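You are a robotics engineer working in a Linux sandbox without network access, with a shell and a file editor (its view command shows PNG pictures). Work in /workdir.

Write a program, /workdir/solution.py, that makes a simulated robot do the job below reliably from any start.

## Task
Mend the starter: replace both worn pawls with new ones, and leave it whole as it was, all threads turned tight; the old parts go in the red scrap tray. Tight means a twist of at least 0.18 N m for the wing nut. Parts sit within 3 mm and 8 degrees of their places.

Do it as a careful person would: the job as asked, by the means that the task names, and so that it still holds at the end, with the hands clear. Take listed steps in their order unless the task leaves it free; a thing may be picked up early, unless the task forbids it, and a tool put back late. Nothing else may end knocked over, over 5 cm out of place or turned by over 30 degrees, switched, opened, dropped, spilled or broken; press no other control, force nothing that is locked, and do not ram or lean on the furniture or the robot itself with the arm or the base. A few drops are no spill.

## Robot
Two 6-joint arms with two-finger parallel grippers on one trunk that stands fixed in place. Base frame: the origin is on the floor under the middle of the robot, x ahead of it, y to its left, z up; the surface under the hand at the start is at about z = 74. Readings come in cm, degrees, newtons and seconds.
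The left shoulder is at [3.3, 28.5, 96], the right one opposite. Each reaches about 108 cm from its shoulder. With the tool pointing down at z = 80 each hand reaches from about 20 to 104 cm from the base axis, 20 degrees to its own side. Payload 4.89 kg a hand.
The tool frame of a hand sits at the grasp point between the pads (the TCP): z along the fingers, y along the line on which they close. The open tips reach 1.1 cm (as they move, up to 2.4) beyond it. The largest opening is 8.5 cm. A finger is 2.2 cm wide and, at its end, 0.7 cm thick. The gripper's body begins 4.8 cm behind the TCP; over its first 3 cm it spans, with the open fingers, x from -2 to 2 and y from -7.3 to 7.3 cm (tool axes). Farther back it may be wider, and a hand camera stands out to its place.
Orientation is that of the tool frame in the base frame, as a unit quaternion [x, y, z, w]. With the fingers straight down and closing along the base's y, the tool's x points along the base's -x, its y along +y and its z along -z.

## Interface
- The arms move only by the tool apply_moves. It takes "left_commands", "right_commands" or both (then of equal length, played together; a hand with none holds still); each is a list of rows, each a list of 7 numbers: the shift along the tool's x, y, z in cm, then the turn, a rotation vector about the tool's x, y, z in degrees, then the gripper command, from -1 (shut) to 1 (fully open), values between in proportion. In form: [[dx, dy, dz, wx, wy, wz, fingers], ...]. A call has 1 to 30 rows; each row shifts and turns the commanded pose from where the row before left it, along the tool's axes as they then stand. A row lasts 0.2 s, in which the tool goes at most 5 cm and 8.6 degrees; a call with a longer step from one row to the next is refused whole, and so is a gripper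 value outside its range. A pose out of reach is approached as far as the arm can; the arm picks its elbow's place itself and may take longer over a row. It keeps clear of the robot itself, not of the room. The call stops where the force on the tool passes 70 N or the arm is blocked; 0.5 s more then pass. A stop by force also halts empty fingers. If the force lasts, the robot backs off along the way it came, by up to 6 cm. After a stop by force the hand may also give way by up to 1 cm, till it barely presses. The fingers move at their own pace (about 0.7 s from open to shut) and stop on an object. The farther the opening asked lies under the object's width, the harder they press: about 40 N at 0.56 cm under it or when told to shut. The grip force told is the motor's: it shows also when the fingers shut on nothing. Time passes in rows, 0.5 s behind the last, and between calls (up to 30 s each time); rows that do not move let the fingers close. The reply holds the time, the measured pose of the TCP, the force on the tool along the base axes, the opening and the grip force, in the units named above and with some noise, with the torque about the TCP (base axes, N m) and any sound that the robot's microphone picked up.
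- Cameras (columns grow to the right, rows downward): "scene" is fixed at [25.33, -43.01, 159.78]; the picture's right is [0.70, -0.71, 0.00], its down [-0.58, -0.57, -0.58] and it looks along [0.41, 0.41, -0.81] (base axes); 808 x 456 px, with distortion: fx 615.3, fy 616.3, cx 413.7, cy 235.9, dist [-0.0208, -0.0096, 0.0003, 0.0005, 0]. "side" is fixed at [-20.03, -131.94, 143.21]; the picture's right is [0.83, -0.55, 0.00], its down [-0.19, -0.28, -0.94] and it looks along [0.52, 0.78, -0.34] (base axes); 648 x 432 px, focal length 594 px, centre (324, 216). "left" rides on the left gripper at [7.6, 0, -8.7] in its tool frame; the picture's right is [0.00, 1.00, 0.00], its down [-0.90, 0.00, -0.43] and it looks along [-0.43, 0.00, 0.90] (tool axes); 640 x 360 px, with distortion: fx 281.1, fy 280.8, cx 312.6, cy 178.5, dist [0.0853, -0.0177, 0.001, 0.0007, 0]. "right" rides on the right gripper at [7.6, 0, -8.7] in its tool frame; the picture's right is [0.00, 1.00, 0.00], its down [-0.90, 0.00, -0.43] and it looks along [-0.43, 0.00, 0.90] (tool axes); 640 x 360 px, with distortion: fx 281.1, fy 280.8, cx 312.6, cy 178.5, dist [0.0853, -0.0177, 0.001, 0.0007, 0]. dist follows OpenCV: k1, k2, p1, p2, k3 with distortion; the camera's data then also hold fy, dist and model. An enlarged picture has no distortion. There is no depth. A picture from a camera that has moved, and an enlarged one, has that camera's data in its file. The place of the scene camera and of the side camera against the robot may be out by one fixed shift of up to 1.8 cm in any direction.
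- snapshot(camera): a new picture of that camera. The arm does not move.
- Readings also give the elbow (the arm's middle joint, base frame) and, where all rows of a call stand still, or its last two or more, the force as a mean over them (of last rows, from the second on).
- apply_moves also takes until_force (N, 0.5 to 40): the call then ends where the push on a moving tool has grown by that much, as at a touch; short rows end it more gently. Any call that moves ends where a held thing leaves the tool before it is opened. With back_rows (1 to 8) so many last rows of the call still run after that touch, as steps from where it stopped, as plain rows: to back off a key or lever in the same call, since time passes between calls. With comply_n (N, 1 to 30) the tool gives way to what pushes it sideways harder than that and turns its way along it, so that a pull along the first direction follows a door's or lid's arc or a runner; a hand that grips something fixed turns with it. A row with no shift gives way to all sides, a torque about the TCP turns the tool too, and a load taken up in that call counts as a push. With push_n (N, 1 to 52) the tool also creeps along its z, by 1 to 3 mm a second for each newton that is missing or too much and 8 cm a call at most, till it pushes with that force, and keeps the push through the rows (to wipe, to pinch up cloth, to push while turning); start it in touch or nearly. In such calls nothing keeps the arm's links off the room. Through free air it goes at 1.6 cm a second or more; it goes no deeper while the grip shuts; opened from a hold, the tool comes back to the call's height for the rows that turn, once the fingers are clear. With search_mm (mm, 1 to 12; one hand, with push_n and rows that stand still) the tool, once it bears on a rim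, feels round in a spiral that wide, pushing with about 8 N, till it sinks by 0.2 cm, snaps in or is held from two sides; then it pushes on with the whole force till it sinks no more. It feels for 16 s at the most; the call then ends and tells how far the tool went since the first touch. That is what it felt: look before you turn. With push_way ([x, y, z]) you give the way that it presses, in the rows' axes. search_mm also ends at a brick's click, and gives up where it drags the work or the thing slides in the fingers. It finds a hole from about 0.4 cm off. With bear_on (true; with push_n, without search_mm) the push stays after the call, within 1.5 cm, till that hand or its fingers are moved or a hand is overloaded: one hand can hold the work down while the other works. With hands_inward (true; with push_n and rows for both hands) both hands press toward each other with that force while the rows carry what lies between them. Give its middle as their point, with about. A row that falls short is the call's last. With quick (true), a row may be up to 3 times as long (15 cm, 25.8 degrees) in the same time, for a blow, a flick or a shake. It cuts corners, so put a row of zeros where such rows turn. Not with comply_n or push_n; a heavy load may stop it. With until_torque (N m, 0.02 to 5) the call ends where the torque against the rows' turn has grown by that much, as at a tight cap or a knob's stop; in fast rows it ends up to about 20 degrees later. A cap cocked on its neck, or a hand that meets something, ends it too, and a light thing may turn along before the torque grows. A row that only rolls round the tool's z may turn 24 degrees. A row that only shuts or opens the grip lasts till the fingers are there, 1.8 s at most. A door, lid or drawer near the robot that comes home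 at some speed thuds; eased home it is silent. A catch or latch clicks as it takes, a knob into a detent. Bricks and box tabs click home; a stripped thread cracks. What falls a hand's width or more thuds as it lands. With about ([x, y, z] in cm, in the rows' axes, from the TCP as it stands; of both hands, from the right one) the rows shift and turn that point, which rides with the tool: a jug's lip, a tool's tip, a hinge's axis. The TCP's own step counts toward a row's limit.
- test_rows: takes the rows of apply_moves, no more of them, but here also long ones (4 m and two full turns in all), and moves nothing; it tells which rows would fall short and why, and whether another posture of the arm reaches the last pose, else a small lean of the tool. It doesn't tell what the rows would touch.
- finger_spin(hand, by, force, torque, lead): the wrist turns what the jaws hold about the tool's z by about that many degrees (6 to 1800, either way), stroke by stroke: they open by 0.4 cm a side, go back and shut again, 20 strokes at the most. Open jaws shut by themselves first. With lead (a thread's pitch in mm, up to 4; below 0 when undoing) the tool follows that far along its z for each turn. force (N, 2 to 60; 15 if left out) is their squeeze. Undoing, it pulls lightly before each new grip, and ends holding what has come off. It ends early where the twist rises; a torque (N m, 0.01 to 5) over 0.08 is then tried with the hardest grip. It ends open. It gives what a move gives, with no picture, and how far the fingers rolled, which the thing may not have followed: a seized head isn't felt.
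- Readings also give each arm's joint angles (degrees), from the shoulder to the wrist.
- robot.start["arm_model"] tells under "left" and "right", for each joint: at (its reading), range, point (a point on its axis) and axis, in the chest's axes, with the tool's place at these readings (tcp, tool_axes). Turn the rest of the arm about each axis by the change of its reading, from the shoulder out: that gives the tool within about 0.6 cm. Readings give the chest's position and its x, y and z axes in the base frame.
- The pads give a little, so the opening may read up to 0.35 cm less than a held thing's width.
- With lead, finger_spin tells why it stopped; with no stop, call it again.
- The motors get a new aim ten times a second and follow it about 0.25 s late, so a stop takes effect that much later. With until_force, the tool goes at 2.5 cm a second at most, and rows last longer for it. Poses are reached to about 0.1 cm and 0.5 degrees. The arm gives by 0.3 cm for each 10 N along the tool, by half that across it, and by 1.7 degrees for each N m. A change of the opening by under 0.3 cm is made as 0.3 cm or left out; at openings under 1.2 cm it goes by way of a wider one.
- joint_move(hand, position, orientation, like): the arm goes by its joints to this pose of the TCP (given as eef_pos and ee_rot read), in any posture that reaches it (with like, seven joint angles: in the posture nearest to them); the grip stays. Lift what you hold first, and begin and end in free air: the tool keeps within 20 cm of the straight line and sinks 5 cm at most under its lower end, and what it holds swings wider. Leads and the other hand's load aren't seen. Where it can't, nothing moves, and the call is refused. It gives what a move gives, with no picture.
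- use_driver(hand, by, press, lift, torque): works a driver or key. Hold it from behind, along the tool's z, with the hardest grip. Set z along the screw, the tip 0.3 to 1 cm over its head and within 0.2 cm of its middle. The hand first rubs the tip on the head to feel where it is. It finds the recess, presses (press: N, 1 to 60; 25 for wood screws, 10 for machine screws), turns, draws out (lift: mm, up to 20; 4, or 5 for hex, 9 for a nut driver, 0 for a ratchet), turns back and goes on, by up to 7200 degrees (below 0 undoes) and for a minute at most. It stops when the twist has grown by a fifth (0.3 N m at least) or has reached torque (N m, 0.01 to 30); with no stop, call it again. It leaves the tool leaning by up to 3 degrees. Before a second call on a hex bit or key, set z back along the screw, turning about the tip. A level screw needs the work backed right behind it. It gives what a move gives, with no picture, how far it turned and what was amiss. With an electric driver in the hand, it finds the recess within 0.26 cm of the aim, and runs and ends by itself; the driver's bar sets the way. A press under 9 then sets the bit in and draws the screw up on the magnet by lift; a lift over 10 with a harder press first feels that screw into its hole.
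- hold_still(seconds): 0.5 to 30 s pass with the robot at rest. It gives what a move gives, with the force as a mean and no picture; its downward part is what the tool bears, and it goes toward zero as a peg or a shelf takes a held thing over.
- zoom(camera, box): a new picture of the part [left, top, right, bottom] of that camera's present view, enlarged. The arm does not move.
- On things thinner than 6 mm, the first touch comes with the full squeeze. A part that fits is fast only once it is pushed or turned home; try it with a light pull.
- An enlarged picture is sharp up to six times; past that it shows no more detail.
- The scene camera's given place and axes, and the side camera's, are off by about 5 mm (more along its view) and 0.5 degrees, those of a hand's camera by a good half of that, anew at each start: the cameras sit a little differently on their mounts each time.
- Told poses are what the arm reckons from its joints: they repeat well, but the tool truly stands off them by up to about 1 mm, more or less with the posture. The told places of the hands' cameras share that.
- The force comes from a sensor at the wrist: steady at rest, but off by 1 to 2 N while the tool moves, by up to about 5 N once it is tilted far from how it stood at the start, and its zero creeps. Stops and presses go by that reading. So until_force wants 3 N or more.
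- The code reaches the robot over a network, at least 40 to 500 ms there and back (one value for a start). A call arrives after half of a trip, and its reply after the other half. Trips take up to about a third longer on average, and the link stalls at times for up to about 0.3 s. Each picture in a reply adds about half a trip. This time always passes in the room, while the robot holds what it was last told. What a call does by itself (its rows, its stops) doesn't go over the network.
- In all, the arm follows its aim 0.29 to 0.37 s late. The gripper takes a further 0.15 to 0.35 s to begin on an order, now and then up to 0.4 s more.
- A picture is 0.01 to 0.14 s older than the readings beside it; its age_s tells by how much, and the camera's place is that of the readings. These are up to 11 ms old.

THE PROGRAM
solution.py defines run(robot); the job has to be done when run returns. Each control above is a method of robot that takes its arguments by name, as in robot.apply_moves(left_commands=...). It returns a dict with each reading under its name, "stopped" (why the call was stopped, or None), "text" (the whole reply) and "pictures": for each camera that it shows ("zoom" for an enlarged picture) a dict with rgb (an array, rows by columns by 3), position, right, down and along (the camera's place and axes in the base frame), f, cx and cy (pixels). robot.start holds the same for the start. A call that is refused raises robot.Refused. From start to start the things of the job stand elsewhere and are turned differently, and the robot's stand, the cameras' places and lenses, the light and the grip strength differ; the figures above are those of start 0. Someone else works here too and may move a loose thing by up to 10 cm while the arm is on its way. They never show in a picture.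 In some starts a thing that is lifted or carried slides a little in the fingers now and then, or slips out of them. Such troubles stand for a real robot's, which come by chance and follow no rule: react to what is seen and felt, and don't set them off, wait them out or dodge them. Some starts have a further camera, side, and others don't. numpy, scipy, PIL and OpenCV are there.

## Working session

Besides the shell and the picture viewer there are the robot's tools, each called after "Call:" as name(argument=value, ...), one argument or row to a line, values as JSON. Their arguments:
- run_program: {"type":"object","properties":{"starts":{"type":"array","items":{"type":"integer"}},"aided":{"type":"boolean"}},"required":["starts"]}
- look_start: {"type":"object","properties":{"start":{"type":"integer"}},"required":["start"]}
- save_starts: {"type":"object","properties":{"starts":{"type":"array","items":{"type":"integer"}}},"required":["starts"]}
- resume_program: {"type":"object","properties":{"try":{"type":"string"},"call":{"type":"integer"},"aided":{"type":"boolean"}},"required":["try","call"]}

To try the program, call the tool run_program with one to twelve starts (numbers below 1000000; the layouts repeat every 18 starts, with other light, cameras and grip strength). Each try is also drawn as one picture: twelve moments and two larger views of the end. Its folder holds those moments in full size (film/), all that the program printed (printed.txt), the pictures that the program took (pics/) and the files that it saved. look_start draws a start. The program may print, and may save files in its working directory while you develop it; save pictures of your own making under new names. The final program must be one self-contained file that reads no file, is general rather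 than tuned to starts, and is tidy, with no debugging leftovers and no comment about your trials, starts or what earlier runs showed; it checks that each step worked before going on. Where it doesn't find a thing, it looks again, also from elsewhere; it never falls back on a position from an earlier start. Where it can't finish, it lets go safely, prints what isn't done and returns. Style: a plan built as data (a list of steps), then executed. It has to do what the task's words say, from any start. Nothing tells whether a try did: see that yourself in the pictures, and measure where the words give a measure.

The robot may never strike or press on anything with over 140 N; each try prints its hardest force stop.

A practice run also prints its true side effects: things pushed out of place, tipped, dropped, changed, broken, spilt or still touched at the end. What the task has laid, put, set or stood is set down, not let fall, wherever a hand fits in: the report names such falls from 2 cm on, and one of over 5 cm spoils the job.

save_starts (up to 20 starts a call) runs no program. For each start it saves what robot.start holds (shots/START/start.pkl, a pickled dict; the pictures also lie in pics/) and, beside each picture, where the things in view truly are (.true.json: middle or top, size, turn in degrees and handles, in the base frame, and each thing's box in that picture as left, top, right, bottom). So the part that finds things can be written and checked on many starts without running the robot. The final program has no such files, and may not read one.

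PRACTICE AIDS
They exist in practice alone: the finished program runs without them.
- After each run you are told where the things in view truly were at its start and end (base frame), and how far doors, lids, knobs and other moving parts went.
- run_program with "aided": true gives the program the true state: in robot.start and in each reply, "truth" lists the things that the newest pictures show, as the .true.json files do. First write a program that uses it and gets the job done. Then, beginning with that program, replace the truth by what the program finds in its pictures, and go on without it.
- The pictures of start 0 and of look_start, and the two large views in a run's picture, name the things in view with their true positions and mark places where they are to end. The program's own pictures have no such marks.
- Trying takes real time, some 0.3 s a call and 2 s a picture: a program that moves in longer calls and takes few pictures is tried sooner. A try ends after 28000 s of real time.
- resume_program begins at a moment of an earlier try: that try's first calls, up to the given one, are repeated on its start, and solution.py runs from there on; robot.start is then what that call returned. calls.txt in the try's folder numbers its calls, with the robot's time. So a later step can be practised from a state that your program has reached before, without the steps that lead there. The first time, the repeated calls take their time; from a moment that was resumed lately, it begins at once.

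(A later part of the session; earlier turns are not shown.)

View /workdir/pics/scenes0.png

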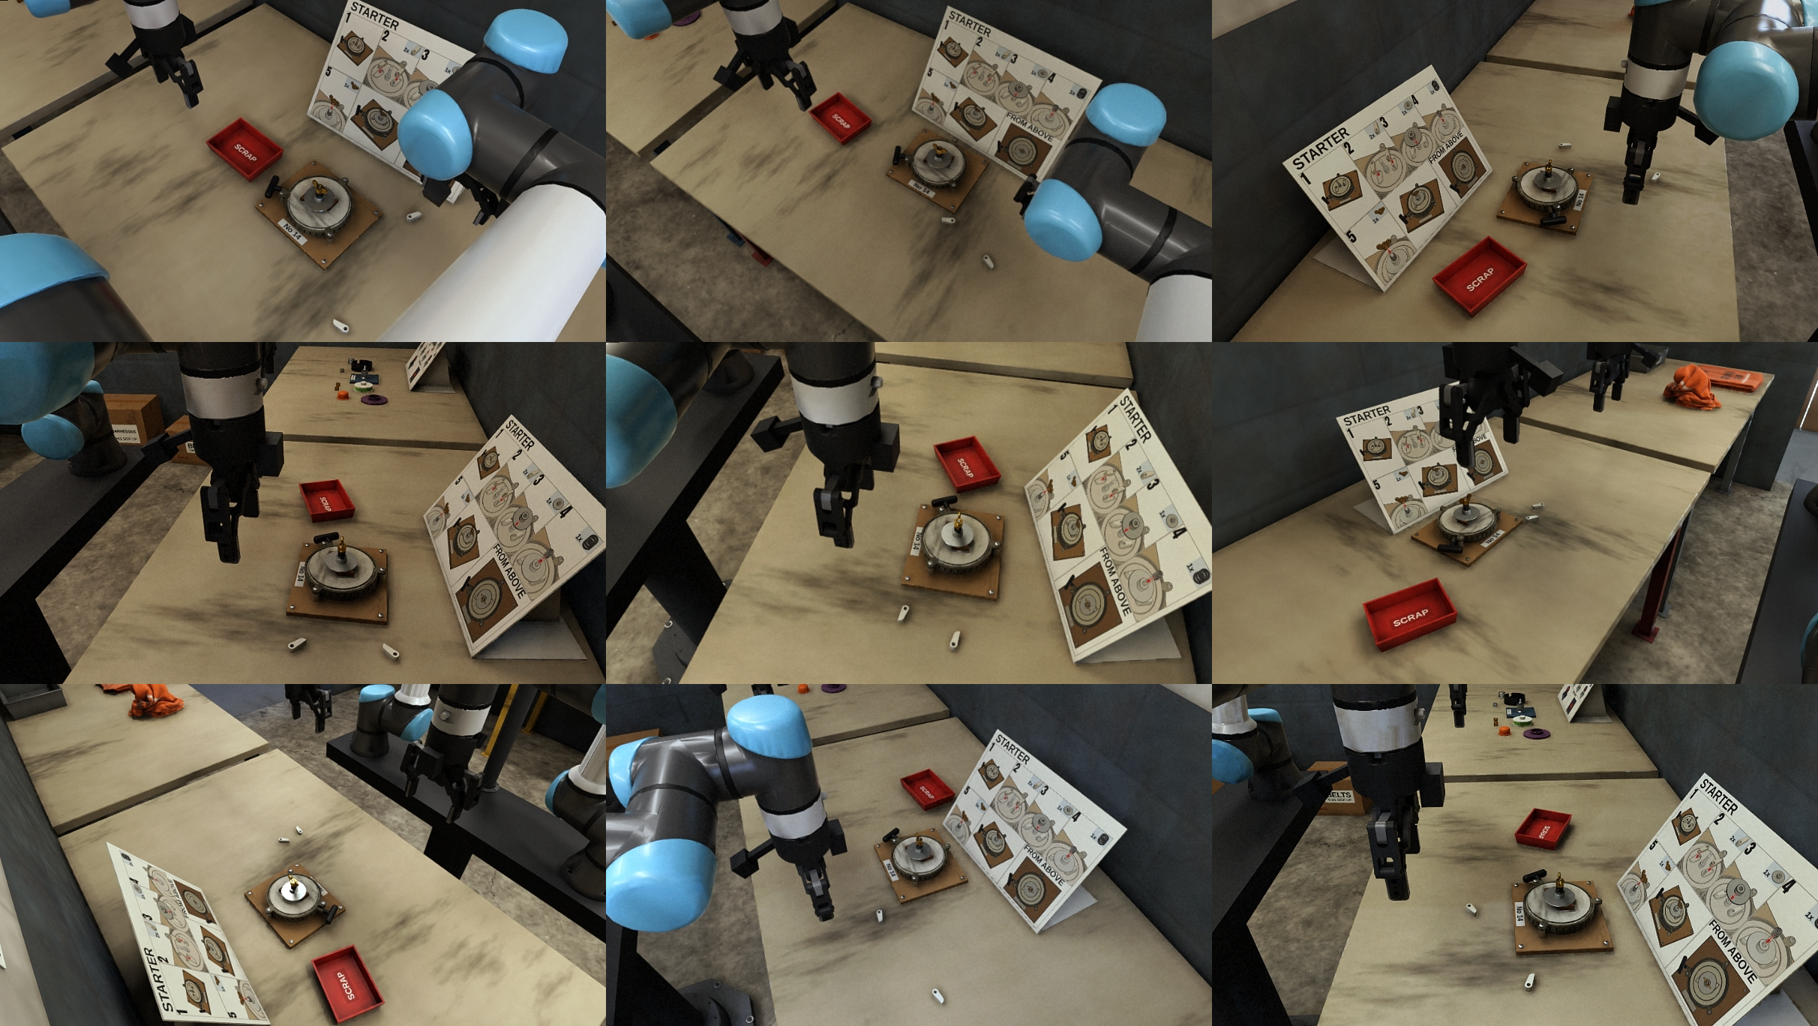

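View /workdir/pics/scenes1.png

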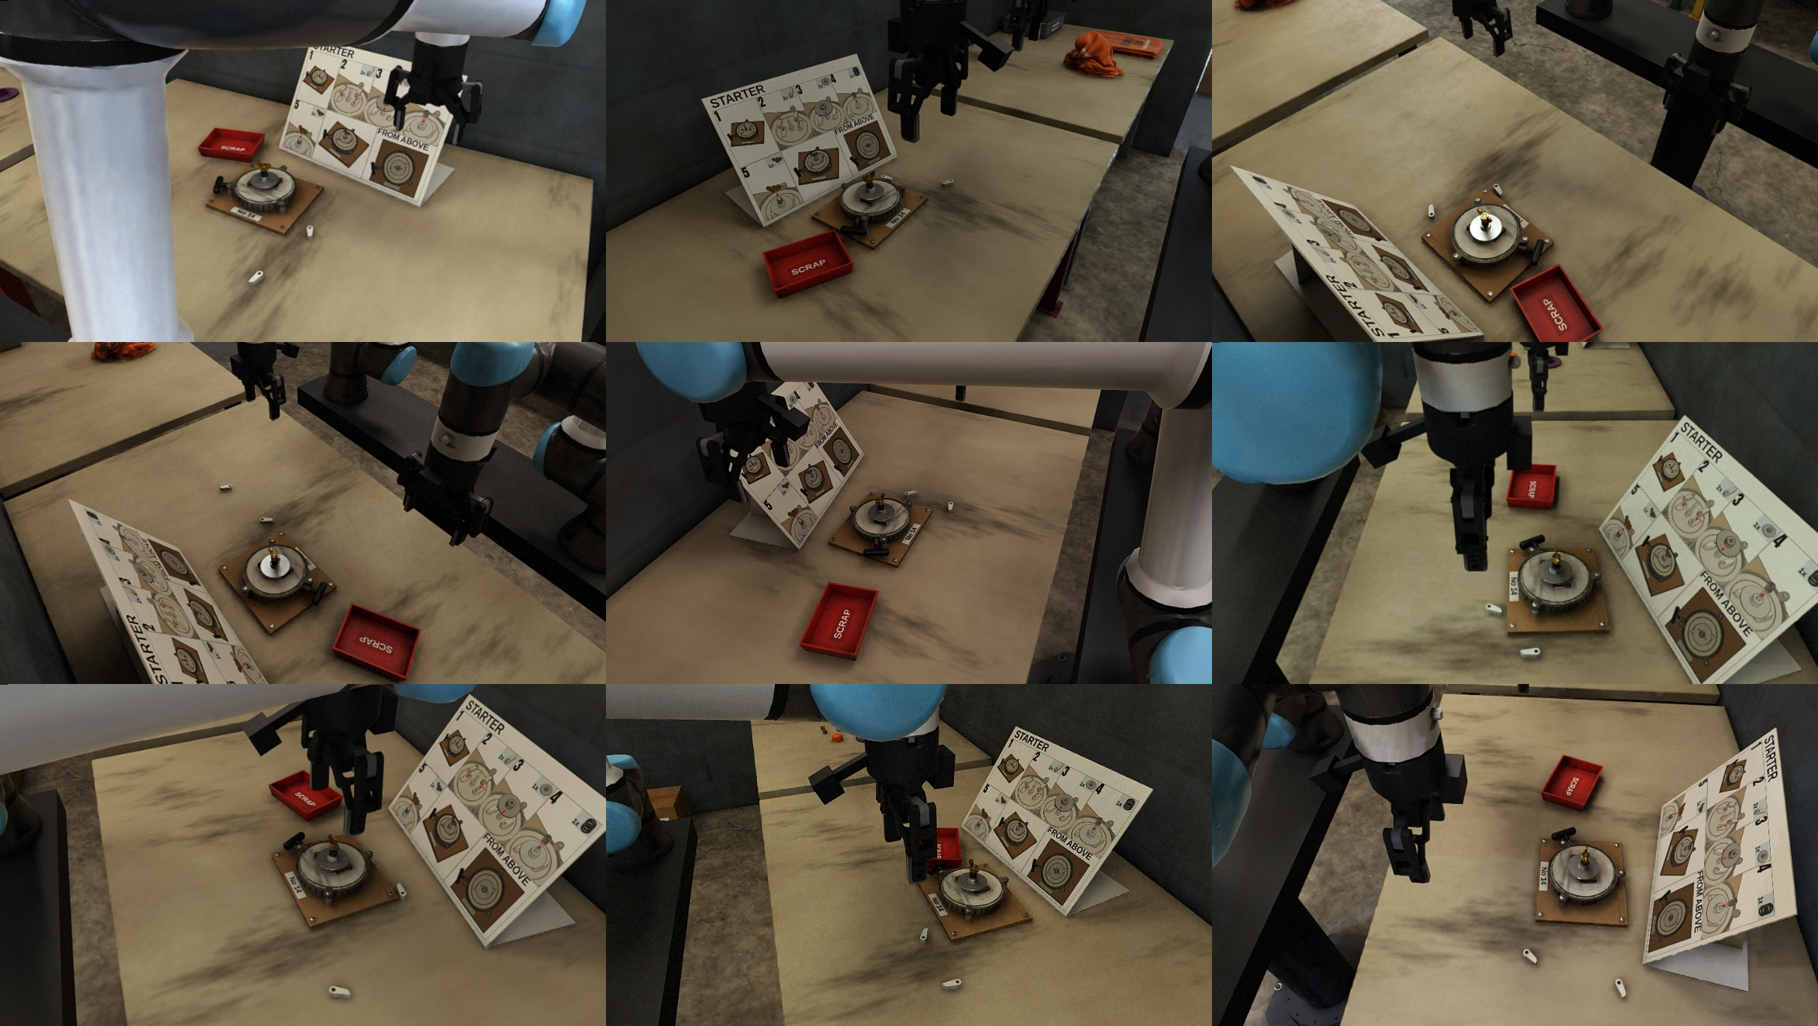

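```bash
cd /workdir; cat > lib0.py <<'E'
import numpy as np, cv2, json, pickle
from scipy.spatial.transform import Rotation as Rot
from PIL import Image

def down(yaw=0.0, pitch=0.0):
    """Tool pointing down, turned by yaw about the vertical; pitch leans the fingers toward the camera's side."""
    return Rot.from_euler('z', yaw, degrees=True) * Rot.from_quat([0, 1, 0, 0]) * Rot.from_euler('y', pitch, degrees=True)

class Arm:
    def __init__(s, robot, side):
        s.r, s.side = robot, side
        s.last = robot.start
        s.p = np.array(robot.start[side + '_eef_pos'], float)
        s.R = Rot.from_quat(robot.start[side + '_ee_rot'])
        s.g = min(1.0, robot.start[side + '_width'] / 8.5 * 2 - 1)
    def sync(s, rep):
        s.last = rep
        s.p = np.array(rep[s.side + '_eef_pos'], float)
        s.R = Rot.from_quat(rep[s.side + '_ee_rot'])
    def rows(s, p, R, g, step=4.5, n=None):
        p = np.array(p, float)
        dr = (s.R.inv() * R).as_rotvec()
        if n is None:
            n = int(max(1, np.ceil(np.linalg.norm(p - s.p) / step), np.ceil(np.degrees(np.linalg.norm(dr)) / 8.0)))
        out = []
        for i in range(n):
            Ri = s.R * Rot.from_rotvec(dr * i / n)
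            out.append([*Ri.inv().apply((p - s.p) / n), *np.degrees(dr / n), g])
        return [[float(v) for v in r] for r in out]
    def move(s, p=None, R=None, w=None, step=4.5, n=None, still=0, **kw):
        p = s.p if p is None else np.array(p, float)
        R = s.R if R is None else R
        if w is not None: s.g = float(np.clip(w / 8.5 * 2 - 1, -1, 1))
        rows = s.rows(p, R, s.g, step, n) + [[0]*6 + [s.g]] * still
        for i in range(0, len(rows), 30):
            rep = s.r.apply_moves(**{s.side + '_commands': rows[i:i + 30]}, **kw)
            if rep['stopped']: break
        s.last = rep
        if rep['stopped']: s.sync(rep)
        else: s.p, s.R = p, R
        k = s.side
        print('move', k, np.round(p, 2), '->', rep[k + '_eef_pos'], rep[k + '_ee_rot'], 'F', rep[k + '_contact_force'], 'M', rep[k + '_moment'], 'w', rep[k + '_width'], rep[k + '_gripper_force'], 'stop', rep['stopped'], 't', rep['time_s'], list(rep.get('pictures', {})))
        return rep
E
cat lib0.py > solution.py; cat >> solution.py <<'E'

def run(robot):
    print([k for k in robot.start])
    T = {t['name']: t for t in robot.start['truth']}
    c = np.array(T['wing nut']['centre'])
    R = Arm(robot, 'right'); L = Arm(robot, 'left')
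    rep = L.move([50, 45, 108], down())
    print(rep['text'])
    # leaflet
    R.move([70, -4, 100], down(0, -35))
    rep = robot.snapshot(camera='right'); print(rep['text'])
    for b in ([160, 0, 320, 120], [280, 0, 440, 120]):
        pass
    robot.zoom(camera='right', box=[120, 0, 520, 225])
    robot.zoom(camera='right', box=[120, 100, 520, 325])
    rep = robot.zoom(camera='scene', box=[410, 0, 660, 141]); print(rep['text']); print({k: v for k, v in rep['pictures']['zoom'].items() if k != 'rgb'}, rep['pictures']['zoom']['rgb'].shape)
    R.move([c[0], c[1], 90], down())
    robot.snapshot(camera='right')
    robot.zoom(camera='right', box=[220, 90, 420, 250])
    R.move([c[0]-4, c[1], 87], down(0, -30))
    robot.snapshot(camera='right')
    robot.zoom(camera='right', box=[220, 60, 420, 220])
    R.move([c[0]-10, c[1]-20, 100], down(0, 0))
    robot.zoom(camera='side', box=[280, 220, 388, 292])
    robot.zoom(camera='scene', box=[360, 220, 495, 296])
    robot.zoom(camera='scene', box=[410, 0, 660, 141])
    robot.zoom(camera='scene', box=[410, 100, 660, 281])
E
```

```text
(no output)
```

Call:
run_program(
  starts=[0],
  aided=true,
)

```text
start 0: the program ran to its end; ended at 12 s after 17 calls; force stops 0; side effects: none; picture: runs/002_start0/film.png
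truly, at the start (base frame, cm): new pawl middle [50.2, -25.5, 74.5], turned 15.0 degrees; new pawl middle [79.0, -20.4, 74.5], turned -110.0 degrees; cam plate middle [65.5, -5.0, 80.0], turned -90.0 degrees; brake spring middle [65.5, -5.0, 81.4], turned -90.0 degrees; wing nut middle [65.5, -5.0, 83.2], turned -90.0 degrees; worn pawl middle [66.5, -7.5, 78.8], turned -90.0 degrees; worn pawl middle [64.5, -2.5, 78.8], turned 90.0 degrees; red scrap tray top [64.7, 18.6, 74.4], turned -88.0 degrees; scrap tray middle [64.7, 18.6, 75.5], turned -88.0 degrees; leaflet middle [95.4, -2.8, 87.3], turned -84.0 degrees
truly, at the end (base frame, cm): new pawl middle [50.2, -25.5, 74.5], turned 15.0 degrees; new pawl middle [79.0, -20.4, 74.5], turned -110.0 degrees; cam plate middle [65.5, -5.0, 80.0], turned -90.0 degrees; brake spring middle [65.5, -5.0, 81.4], turned -90.0 degrees; wing nut middle [65.5, -5.0, 83.2], turned -90.0 degrees; worn pawl middle [66.5, -7.5, 78.8], turned -90.0 degrees; worn pawl middle [64.5, -2.5, 78.8], turned 90.0 degrees; red scrap tray top [64.7, 18.6, 74.4], turned -88.0 degrees; scrap tray middle [64.7, 18.6, 75.5], turned -88.0 degrees
['stopped', 'text', 'time_s', 'left_eef_pos', 'left_ee_rot', 'left_contact_force', 'left_moment', 'left_width', 'left_gripper_force', 'left_joint angles', 'left_elbow', 'right_eef_pos', 'right_ee_rot', 'right_contact_force', 'right_moment', 'right_width', 'right_gripper_force', 'right_joint angles', 'right_elbow', 'chest position', 'chest axes', 'truth', 'pictures', 'arm_model']
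move left [ 50.  45. 108.] -> [49.98, 45.09, 107.97] [0.0, 1.0, -0.002, 0.001] F [0.2, 0.4, -0.9] M [-0.04, 0.01, 0.0] w 8.5 0.1 stop None t 1.9 []
time_s: 1.9
left_eef_pos: [49.98, 45.09, 107.97]
left_ee_rot: [0.0, 1.0, -0.002, 0.001]
left_contact_force: [0.2, 0.4, -0.9]
left_moment: [-0.04, 0.01, 0.0]
left_width: 8.5
left_gripper_force: 0.1
left_joint angles: [-21.8, -9.2, 0.0, 107.7, 98.4, 89.8, -21.8]
left_elbow: [-0.08, 38.78, 138.0]
right_eef_pos: [67.9, -29.46, 103.0]
right_ee_rot: [-0.001, 1.0, 0.0, 0.0]
right_contact_force: [0.0, -0.3, 0.2]
right_moment: [0.04, 0.0, 0.0]
right_width: 8.5
right_gripper_force: 0.1
right_joint angles: [-0.8, 18.7, 0.0, 84.7, 103.4, 90.0, -0.9]
right_elbow: [19.61, -41.49, 136.28]
left joints allow a turn about the tool's z of: [150.0, -190.0]
chest position: [0.01, 0.0, 96.0]
chest axes: [[1.0, 0.0001, 0.0], [-0.0001, 1.0, -0.0001], [0.0, 0.0001, 1.0]]
move right [ 70.  -4. 100.] -> [70.09, -4.04, 99.94] [0.003, 0.953, -0.001, 0.302] F [1.6, 0.0, 1.3] M [0.01, 0.27, 0.02] w 8.5 0.1 stop None t 4.8 []
taken
3.20 times; it has an f, cx and cy of its own
{'position': array([ 25.33, -43.01, 159.78]), 'right': array([ 0.7043, -0.7099,  0.    ]), 'down': array([-0.5773, -0.5727, -0.582 ]), 'along': array([ 0.4132,  0.4099, -0.8132]), 'f': 1966.9, 'cx': 13.6, 'cy': 758.4, 'age_s': 0.056} (455, 808, 3)
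move right [65.5 -5.  90. ] -> [65.56, -5.0, 89.95] [-0.001, 1.0, -0.002, 0.0] F [0.1, -0.3, 0.6] M [0.06, 0.01, 0.03] w 8.5 0.0 stop None t 7.8 []
move right [61.5 -5.  87. ] -> [61.52, -4.97, 86.96] [-0.001, 0.966, 0.0, 0.259] F [1.4, 0.3, 1.2] M [-0.04, 0.24, 0.0] w 8.5 0.1 stop None t 9.6 []
move right [ 55.5 -25.  100. ] -> [55.47, -24.91, 99.96] [0.0, 1.0, 0.001, 0.001] F [0.4, 0.3, 0.1] M [-0.06, 0.07, 0.01] w 8.5 0.1 stop None t 11.7 []
```

```bash
cd /workdir; ls -R runs/002_start0 | head -80; cat runs/002_start0/calls.txt
```

```text
runs/002_start0:
calls.txt
film
film.png
pics
printed.txt
solution.py

runs/002_start0/film:
00_0s.png
01_0s.png
02_5s.png
03_5s.png
04_5s.png
05_5s.png
06_12s.png
07_12s.png
08_12s.png
09_12s.png
10_12s.png
11_12s.png

runs/002_start0/pics:
000_left.json
000_left.png
000_right.json
000_right.png
000_scene.json
000_scene.png
000_side.json
000_side.png
003_right.json
003_right.png
004_zoom.json
004_zoom.png
005_zoom.json
005_zoom.png
007_zoom.json
007_zoom.png
009_right.json
009_right.png
010_zoom.json
010_zoom.png
012_right.json
012_right.png
013_zoom.json
013_zoom.png
016_zoom.json
016_zoom.png
017_zoom.json
017_zoom.png
018_zoom.json
018_zoom.png
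019_zoom.json
019_zoom.png
1 1.9 s apply_moves
2 4.8 s apply_moves
3 4.8 s snapshot
4 4.9 s zoom
5 5.0 s zoom
6 5.2 s zoom
7 7.8 s apply_moves
8 7.9 s snapshot
9 8.0 s zoom
10 9.6 s apply_moves
11 9.6 s snapshot
12 9.7 s zoom
13 11.7 s apply_moves
14 11.8 s zoom
15 11.9 s zoom
16 12.0 s zoom
17 12.1 s zoom
```

View /workdir/runs/002_start0/pics/018_zoom.png

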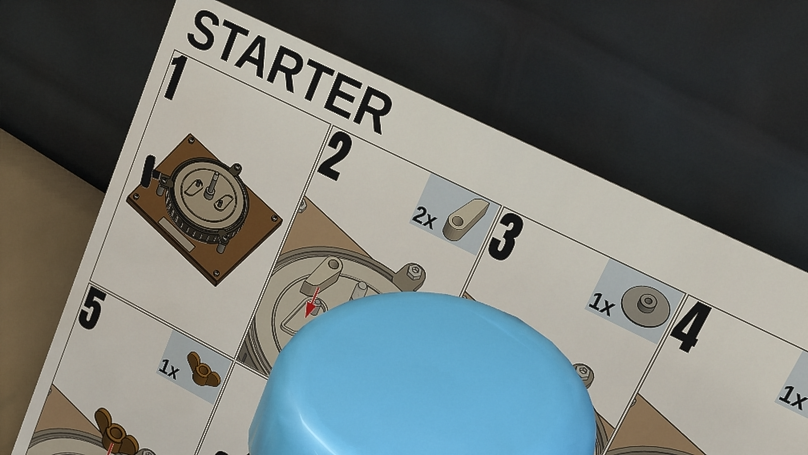

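View /workdir/runs/002_start0/pics/003_right.png

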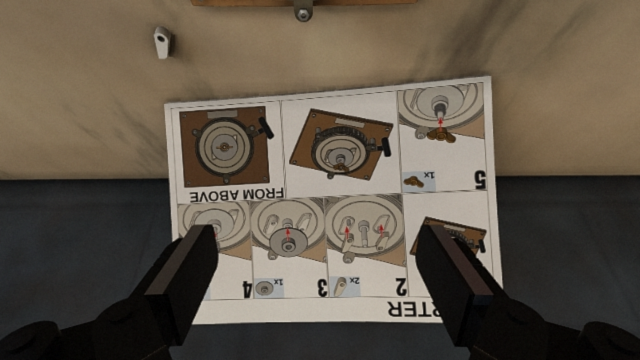

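View /workdir/runs/002_start0/pics/010_zoom.png

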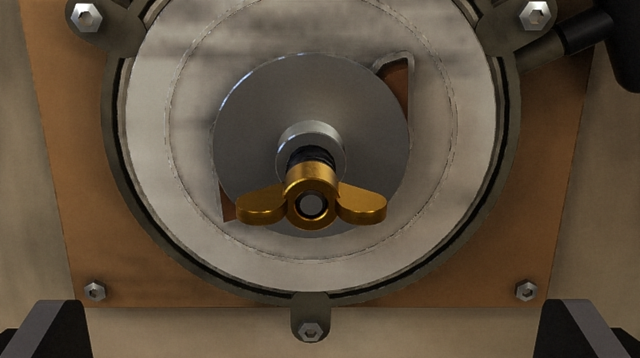

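View /workdir/runs/002_start0/pics/013_zoom.png

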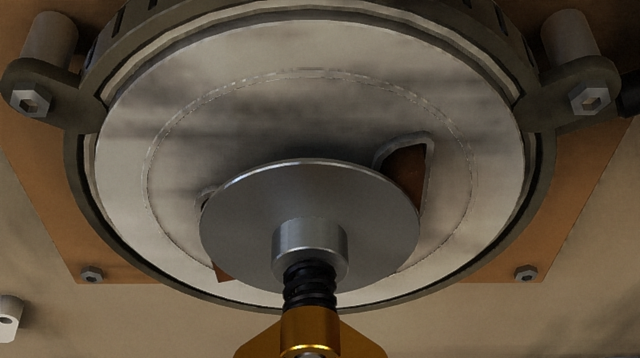

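```bash
cd /workdir; python3 - <<'E'
from PIL import Image
a=Image.open('runs/002_start0/pics/004_zoom.png').rotate(180);b=Image.open('runs/002_start0/pics/005_zoom.png').rotate(180)
W=Image.new('RGB',(640,720));W.paste(b,(0,0));W.paste(a,(0,360));W.resize((1280,1440),Image.LANCZOS).save('pics/a.png')
E
```

```text
(no output)
```

View /workdir/pics/a.png

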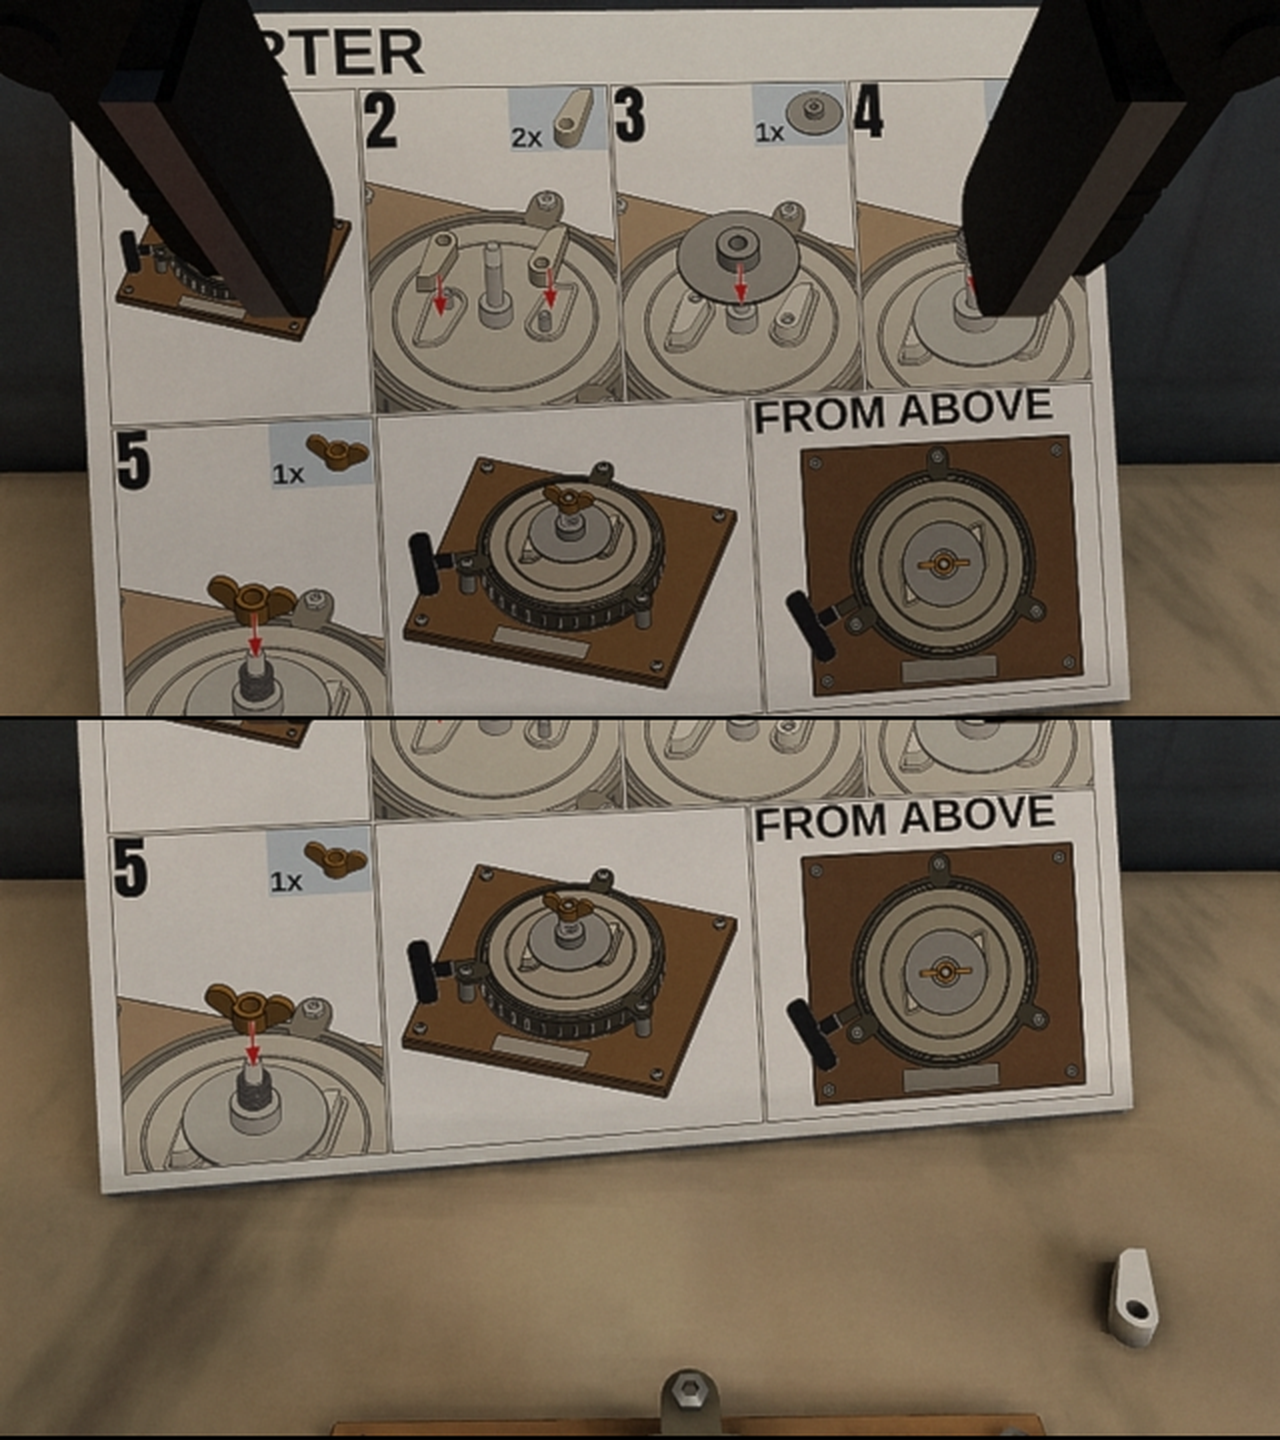

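```bash
cd /workdir; cat lib0.py > solution.py; cat >> solution.py <<'E'

def zoom_at(robot, A, P, half=53.3):
    p = A.p + A.R.apply([7.6, 0, -8.7])
    v = A.R.inv().apply(np.array(P) - p)
    x, y, z = v[1], v @ [-0.9025, 0, -0.4309], v @ [-0.4309, 0, 0.9025]
    u, w = 312.6 + 281 * x / z, 178.5 + 281 * y / z
    return robot.zoom(camera=A.side, box=[u - half, w - half * 9 / 16, u + half, w + half * 9 / 16])

def run(robot):
    T = {t['name']: t for t in robot.start['truth']}
    c = np.array(T['wing nut']['centre'])
    R = Arm(robot, 'right'); L = Arm(robot, 'left')
    R.move([62, -28, 80], down())
    for w in (8.5, 6, 4, 2, 1.3, 0):
        R.move([62, -28, 77.2], w=w, still=5)
        rep = R.move([62, -28, 74.5], step=0.1, until_force=4)
        rep = robot.hold_still(seconds=0.6)
        print('TOUCH', w, rep['right_width'], rep['right_eef_pos'], rep['right_contact_force'])
        R.move([62, -28, 77.5], down())
    R.move([62, -28, 92], down(), w=8.5)
    for yaw in (0, 90, 170, -90, 0):
        R.move([c[0], c[1], 88], down(yaw), still=2)
        zoom_at(robot, R, c, 107)
        zoom_at(robot, R, c)
    R.move(w=5.2, still=4)
    R.move([c[0], c[1], 85.0], step=1, still=1)
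    zoom_at(robot, R, c, 107)
    rep = robot.finger_spin(hand='right', by=-360, lead=-1.0)
    print(rep['text']); R.sync(rep)
    rep = zoom_at(robot, R, c, 107)
    print([t for t in rep['truth'] if t['name'] == 'wing nut'])
E
```

```text
(no output)
```

Call:
run_program(
  starts=[0],
  aided=true,
)

```text
start 0: the program ran to its end; ended at 103 s after 46 calls; force stops 0; side effects: starter nut is still touched; picture: runs/003_start0/film.png
truly, at the start (base frame, cm): new pawl middle [50.2, -25.5, 74.5], turned 15.0 degrees; new pawl middle [79.0, -20.4, 74.5], turned -110.0 degrees; cam plate middle [65.5, -5.0, 80.0], turned -90.0 degrees; brake spring middle [65.5, -5.0, 81.4], turned -90.0 degrees; wing nut middle [65.5, -5.0, 83.2], turned -90.0 degrees; worn pawl middle [66.5, -7.5, 78.8], turned -90.0 degrees; worn pawl middle [64.5, -2.5, 78.8], turned 90.0 degrees; red scrap tray top [64.7, 18.6, 74.4], turned -88.0 degrees; scrap tray middle [64.7, 18.6, 75.5], turned -88.0 degrees; leaflet middle [95.4, -2.8, 87.3], turned -84.0 degrees
truly, at the end (base frame, cm): new pawl middle [50.2, -25.5, 74.5], turned 15.0 degrees; new pawl middle [79.0, -20.4, 74.5], turned -110.0 degrees; cam plate middle [65.5, -5.0, 80.0], turned -90.0 degrees; brake spring middle [65.5, -5.0, 81.4], turned -90.0 degrees; wing nut middle [65.5, -5.0, 83.2], turned -98.0 degrees; worn pawl middle [66.5, -7.5, 78.8], turned -90.0 degrees; worn pawl middle [64.5, -2.5, 78.8], turned 90.0 degrees; red scrap tray top [64.7, 18.6, 74.4], turned -88.0 degrees; scrap tray middle [64.7, 18.6, 75.5], turned -88.0 degrees; leaflet middle [95.4, -2.8, 87.3], turned -84.0 degrees
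e on the tool changed by as much as was asked; the commanded pose now lies on the row's line, as far along as the tool got t 44.7 []
TOUCH 0 0.0 [62.03, -28.0, 76.38] [0.1, -0.3, 0.4]
move right [ 62.  -28.   77.5] -> [61.97, -28.01, 77.53] [-0.001, 1.0, 0.0, 0.0] F [-0.5, -0.4, -0.2] M [0.06, -0.07, -0.02] w 0.0 28.7 stop None t 46.8 []
move right [ 62. -28.  92.] -> [61.96, -28.03, 92.0] [-0.001, 1.0, 0.0, 0.003] F [0.2, -0.1, -0.3] M [0.0, 0.02, 0.0] w 8.5 0.1 stop None t 48.3 []
move right [65.5 -5.  88. ] -> [65.47, -4.97, 87.95] [-0.001, 1.0, 0.0, 0.002] F [0.1, 0.2, 0.3] M [-0.02, -0.01, 0.01] w 8.5 0.0 stop None t 50.7 []
move right [65.5 -5.  88. ] -> [65.48, -5.06, 87.94] [-0.705, 0.71, 0.0, 0.002] F [-0.1, -0.2, 0.1] M [0.03, -0.01, 0.0] w 8.5 0.0 stop None t 54.4 []
move right [65.5 -5.  88. ] -> [65.48, -5.06, 87.95] [0.996, -0.091, 0.0, -0.001] F [0.0, 0.3, 0.3] M [-0.03, -0.02, 0.0] w 8.5 0.0 stop None t 58.0 []
move right [65.5 -5.  88. ] -> [65.44, -4.9, 87.95] [0.99, 0.142, 0.003, 0.002] F [0.0, 0.1, 0.4] M [-0.01, 0.0, 0.01] w 8.5 0.1 stop None t 59.7 []
move right [65.5 -5.  88. ] -> [65.38, -4.84, 87.97] [0.99, 0.141, 0.003, 0.002] F [0.3, 0.0, -0.1] M [-0.01, 0.01, 0.0] w 8.5 0.1 stop None t 60.8 []
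move right [65.5 -5.  88. ] -> [65.39, -4.86, 87.96] [0.99, 0.141, 0.003, 0.002] F [-0.1, 0.0, 0.1] M [0.0, -0.02, 0.0] w 5.23 0.0 stop None t 63.3 []
move right [65.5 -5.  85. ] -> [65.44, -4.85, 84.97] [0.99, 0.141, 0.003, 0.002] F [-0.1, 0.1, 0.3] M [0.0, -0.01, 0.01] w 5.23 0.0 stop None t 64.9 []
time_s: 102.7
left_eef_pos: [52.79, 18.88, 102.59]
left_ee_rot: [0.0, 1.0, 0.0, 0.0]
left_contact_force: [0.2, 0.0, -0.3]
left_mean force: [0.16, 0.08, -0.11]
left_moment: [0.0, 0.03, 0.0]
left_width: 8.5
left_gripper_force: 0.1
left_joint angles: [11.4, 4.0, 0.0, 103.2, 107.2, 90.0, 11.4]
left_elbow: [8.8, 40.72, 138.39]
right_eef_pos: [65.46, -4.8, 84.91]
right_ee_rot: [-0.699, 0.715, -0.002, -0.004]
right_contact_force: [0.2, 0.4, 0.2]
right_mean force: [-0.57, 0.1, 0.58]
right_moment: [-0.02, 0.03, -0.07]
right_width: 1.52
right_gripper_force: 40.0
right_joint angles: [21.2, 37.3, 0.0, 84.5, 121.4, 90.4, -67.5]
right_elbow: [29.69, -32.1, 129.8]
chest position: [0.01, -0.01, 96.0]
chest axes: [[1.0, 0.0, 0.0], [0.0, 1.0, 0.0], [0.0, 0.0, 1.0]]
fingers rolled: -73.0
strokes: 3
stopped: the grip shut on nothing
[{'name': 'wing nut', 'centre': [65.5, -5.0, 83.2], 'size': [4.0, 1.5, 2.0], 'yaw': -98.0, 'tilt': 0, 'foot_top_z': [82.2, 84.2]}]
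```

```bash
cd /workdir; cut -c1-260 runs/003_start0/printed.txt | head -40; cat runs/003_start0/calls.txt | tail -22; ls runs/003_start0/pics/*.png
cat > mont.py <<'E'
import sys
from PIL import Image, ImageDraw
cols=int(sys.argv[1]); w=int(sys.argv[2]); fs=sys.argv[3:]
ims=[Image.open(f).convert('RGB') for f in fs]
h=max(int(i.height*w/i.width) for i in ims)
W=Image.new('RGB',(cols*w,h*((len(ims)+cols-1)//cols)))
for k,(i,f) in enumerate(zip(ims,fs)):
    t=i.resize((w,int(i.height*w/i.width)),Image.LANCZOS); ImageDraw.Draw(t).text((3,3),f.split('/')[-1][:-4],fill=(0,255,0))
    W.paste(t,((k%cols)*w,(k//cols)*h))
W.save('/workdir/pics/m.png')
E
```

```text
move right [ 62. -28.  80.] -> [61.98, -27.93, 79.95] [-0.001, 1.0, 0.0, 0.0] F [0.1, -0.3, 0.4] M [0.03, 0.0, 0.01] w 8.5 0.1 stop None t 1.9 []
move right [ 62.  -28.   77.2] -> [61.99, -27.97, 77.15] [-0.001, 1.0, 0.0, 0.0] F [-0.4, 0.3, 0.6] M [-0.04, -0.06, 0.01] w 8.5 0.0 stop None t 3.9 []
move right [ 62.  -28.   74.5] -> [62.02, -27.97, 75.08] [-0.001, 1.0, 0.0, 0.0] F [0.0, 0.2, 1.4] M [-0.05, -0.01, 0.02] w 8.5 0.3 stop stopped in row 25 (right hand): the force on the tool changed by as much as was asked; the commanded pose now lies on the r
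TOUCH 8.5 8.5 [62.02, -27.97, 75.08] [-0.1, 0.0, 0.5]
move right [ 62.  -28.   77.5] -> [61.93, -28.02, 77.46] [-0.001, 1.0, 0.0, 0.0] F [-0.1, -0.6, -0.2] M [0.08, -0.03, -0.01] w 8.5 0.1 stop None t 11.5 []
move right [ 62.  -28.   77.2] -> [61.94, -28.03, 77.19] [-0.001, 1.0, 0.0, 0.0] F [0.0, -0.4, 0.7] M [0.07, -0.02, 0.02] w 6.04 0.1 stop None t 13.4 []
move right [ 62.  -28.   74.5] -> [61.93, -28.0, 75.87] [-0.001, 1.0, 0.0, 0.0] F [0.1, 0.2, 0.8] M [-0.03, -0.05, 0.03] w 6.04 0.0 stop stopped in row 16 (right hand): the force on the tool changed by as much as was asked; the commanded pose now lies on the r
TOUCH 6 6.04 [61.93, -28.0, 75.87] [-0.1, 0.3, 0.7]
move right [ 62.  -28.   77.5] -> [62.04, -28.04, 77.51] [0.004, 1.0, 0.0, 0.0] F [0.0, -0.2, -0.2] M [0.03, 0.0, -0.01] w 6.04 0.0 stop None t 19.4 []
move right [ 62.  -28.   77.2] -> [62.03, -28.06, 77.2] [0.004, 1.0, 0.0, 0.0] F [0.1, -0.1, 0.3] M [0.01, 0.0, 0.0] w 4.06 0.1 stop None t 21.3 []
move right [ 62.  -28.   74.5] -> [62.04, -28.05, 76.23] [0.004, 1.0, 0.0, -0.001] F [-0.5, 0.0, 1.1] M [0.01, -0.1, 0.0] w 4.06 0.1 stop stopped in row 13 (right hand): the force on the tool changed by as much as was asked; the commanded pose now lies on the 
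TOUCH 4 4.06 [62.04, -28.05, 76.23] [-0.3, 0.0, 0.5]
move right [ 62.  -28.   77.5] -> [61.94, -27.96, 77.5] [-0.001, 1.0, 0.0, 0.0] F [0.0, 0.1, 0.1] M [-0.02, 0.0, -0.02] w 4.06 0.1 stop None t 26.5 []
move right [ 62.  -28.   77.2] -> [61.97, -27.99, 77.23] [-0.001, 1.0, 0.0, 0.0] F [-0.1, 0.0, 0.5] M [0.01, -0.01, 0.0] w 2.03 0.1 stop None t 28.4 []
move right [ 62.  -28.   74.5] -> [61.97, -27.96, 76.4] [-0.001, 1.0, 0.0, 0.0] F [0.1, -0.2, 0.5] M [0.03, -0.02, 0.01] w 2.03 0.1 stop stopped in row 11 (right hand): the force on the tool changed by as much as was asked; the commanded pose now lies on the r
TOUCH 2 2.03 [61.97, -27.96, 76.4] [0.2, -0.4, 0.0]
move right [ 62.  -28.   77.5] -> [62.02, -28.01, 77.48] [-0.001, 1.0, 0.0, 0.0] F [0.1, -0.1, -0.1] M [0.0, 0.0, -0.01] w 2.03 0.0 stop None t 33.3 []
move right [ 62.  -28.   77.2] -> [62.03, -28.01, 77.18] [-0.001, 1.0, 0.0, 0.0] F [-0.1, 0.0, 0.5] M [0.02, -0.03, -0.01] w 1.33 0.0 stop None t 35.2 []
move right [ 62.  -28.   74.5] -> [62.03, -28.01, 76.42] [-0.001, 1.0, 0.0, 0.0] F [0.6, 0.0, 1.2] M [0.01, 0.05, -0.01] w 1.33 0.0 stop stopped in row 11 (right hand): the force on the tool changed by as much as was asked; the commanded pose now lies on the r
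TOUCH 1.3 1.33 [62.03, -28.01, 76.42] [0.4, 0.0, 0.3]
move right [ 62.  -28.   77.5] -> [62.03, -27.99, 77.45] [-0.001, 1.0, 0.0, 0.0] F [0.1, -0.1, 0.0] M [0.01, 0.02, -0.01] w 1.33 0.0 stop None t 40.1 []
move right [ 62.  -28.   77.2] -> [62.02, -28.0, 77.21] [-0.001, 1.0, 0.0, 0.0] F [-0.1, 0.4, 0.1] M [-0.06, -0.01, 0.01] w 0.0 28.7 stop None t 42.1 []
move right [ 62.  -28.   74.5] -> [62.03, -28.0, 76.38] [-0.001, 1.0, 0.0, 0.0] F [0.1, -0.3, 0.9] M [0.05, 0.04, 0.01] w 0.0 28.7 stop stopped in row 10 (right hand): the force on the tool changed by as much as was asked; the commanded pose now lies on the ro
TOUCH 0 0.0 [62.03, -28.0, 76.38] [0.1, -0.3, 0.4]
move right [ 62.  -28.   77.5] -> [61.97, -28.01, 77.53] [-0.001, 1.0, 0.0, 0.0] F [-0.5, -0.4, -0.2] M [0.06, -0.07, -0.02] w 0.0 28.7 stop None t 46.8 []
move right [ 62. -28.  92.] -> [61.96, -28.03, 92.0] [-0.001, 1.0, 0.0, 0.003] F [0.2, -0.1, -0.3] M [0.0, 0.02, 0.0] w 8.5 0.1 stop None t 48.3 []
move right [65.5 -5.  88. ] -> [65.47, -4.97, 87.95] [-0.001, 1.0, 0.0, 0.002] F [0.1, 0.2, 0.3] M [-0.02, -0.01, 0.01] w 8.5 0.0 stop None t 50.7 []
move right [65.5 -5.  88. ] -> [65.48, -5.06, 87.94] [-0.705, 0.71, 0.0, 0.002] F [-0.1, -0.2, 0.1] M [0.03, -0.01, 0.0] w 8.5 0.0 stop None t 54.4 []
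move right [65.5 -5.  88. ] -> [65.48, -5.06, 87.95] [0.996, -0.091, 0.0, -0.001] F [0.0, 0.3, 0.3] M [-0.03, -0.02, 0.0] w 8.5 0.0 stop None t 58.0 []
move right [65.5 -5.  88. ] -> [65.44, -4.9, 87.95] [0.99, 0.142, 0.003, 0.002] F [0.0, 0.1, 0.4] M [-0.01, 0.0, 0.01] w 8.5 0.1 stop None t 59.7 []
move right [65.5 -5.  88. ] -> [65.38, -4.84, 87.97] [0.99, 0.141, 0.003, 0.002] F [0.3, 0.0, -0.1] M [-0.01, 0.01, 0.0] w 8.5 0.1 stop None t 60.8 []
move right [65.5 -5.  88. ] -> [65.39, -4.86, 87.96] [0.99, 0.141, 0.003, 0.002] F [-0.1, 0.0, 0.1] M [0.0, -0.02, 0.0] w 5.23 0.0 stop None t 63.3 []
move right [65.5 -5.  85. ] -> [65.44, -4.85, 84.97] [0.99, 0.141, 0.003, 0.002] F [-0.1, 0.1, 0.3] M [0.0, -0.01, 0.01] w 5.23 0.0 stop None t 64.9 []
time_s: 102.7
left_eef_pos: [52.79, 18.88, 102.59]
left_ee_rot: [0.0, 1.0, 0.0, 0.0]
left_contact_force: [0.2, 0.0, -0.3]
left_mean force: [0.16, 0.08, -0.11]
left_moment: [0.0, 0.03, 0.0]
left_width: 8.5
25 46.8 s apply_moves
26 48.3 s apply_moves
27 50.7 s apply_moves
28 50.7 s zoom
29 50.8 s zoom
30 54.4 s apply_moves
31 54.5 s zoom
32 54.6 s zoom
33 58.0 s apply_moves
34 58.0 s zoom
35 58.1 s zoom
36 59.7 s apply_moves
37 59.8 s zoom
38 59.9 s zoom
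39 60.8 s apply_moves
40 60.9 s zoom
41 61.0 s zoom
42 63.3 s apply_moves
43 64.9 s apply_moves
44 64.9 s zoom
45 102.7 s finger_spin
46 102.8 s zoom
runs/003_start0/pics/000_left.png
runs/003_start0/pics/000_right.png
runs/003_start0/pics/000_scene.png
runs/003_start0/pics/000_side.png
runs/003_start0/pics/035_zoom.png
runs/003_start0/pics/036_zoom.png
runs/003_start0/pics/038_zoom.png
runs/003_start0/pics/039_zoom.png
runs/003_start0/pics/042_zoom.png
runs/003_start0/pics/043_zoom.png
runs/003_start0/pics/045_zoom.png
runs/003_start0/pics/046_zoom.png
runs/003_start0/pics/048_zoom.png
runs/003_start0/pics/049_zoom.png
runs/003_start0/pics/053_zoom.png
runs/003_start0/pics/056_zoom.png
```

```bash
cd /workdir; p=runs/003_start0/pics; python3 mont.py 2 640 $p/035_zoom.png $p/036_zoom.png $p/038_zoom.png $p/039_zoom.png $p/053_zoom.png $p/056_zoom.png; cat $p/036_zoom.json
```

```text
{"position": [57.79, -5.01, 96.46], "right": [-0.0022, 1.0, 0.0004], "down": [0.9007, 0.0019, 0.4345], "along": [0.4345, 0.0013, -0.9007], "f": 1684.8, "cx": 319.9, "cy": 66.0, "age_s": 0.044}
```

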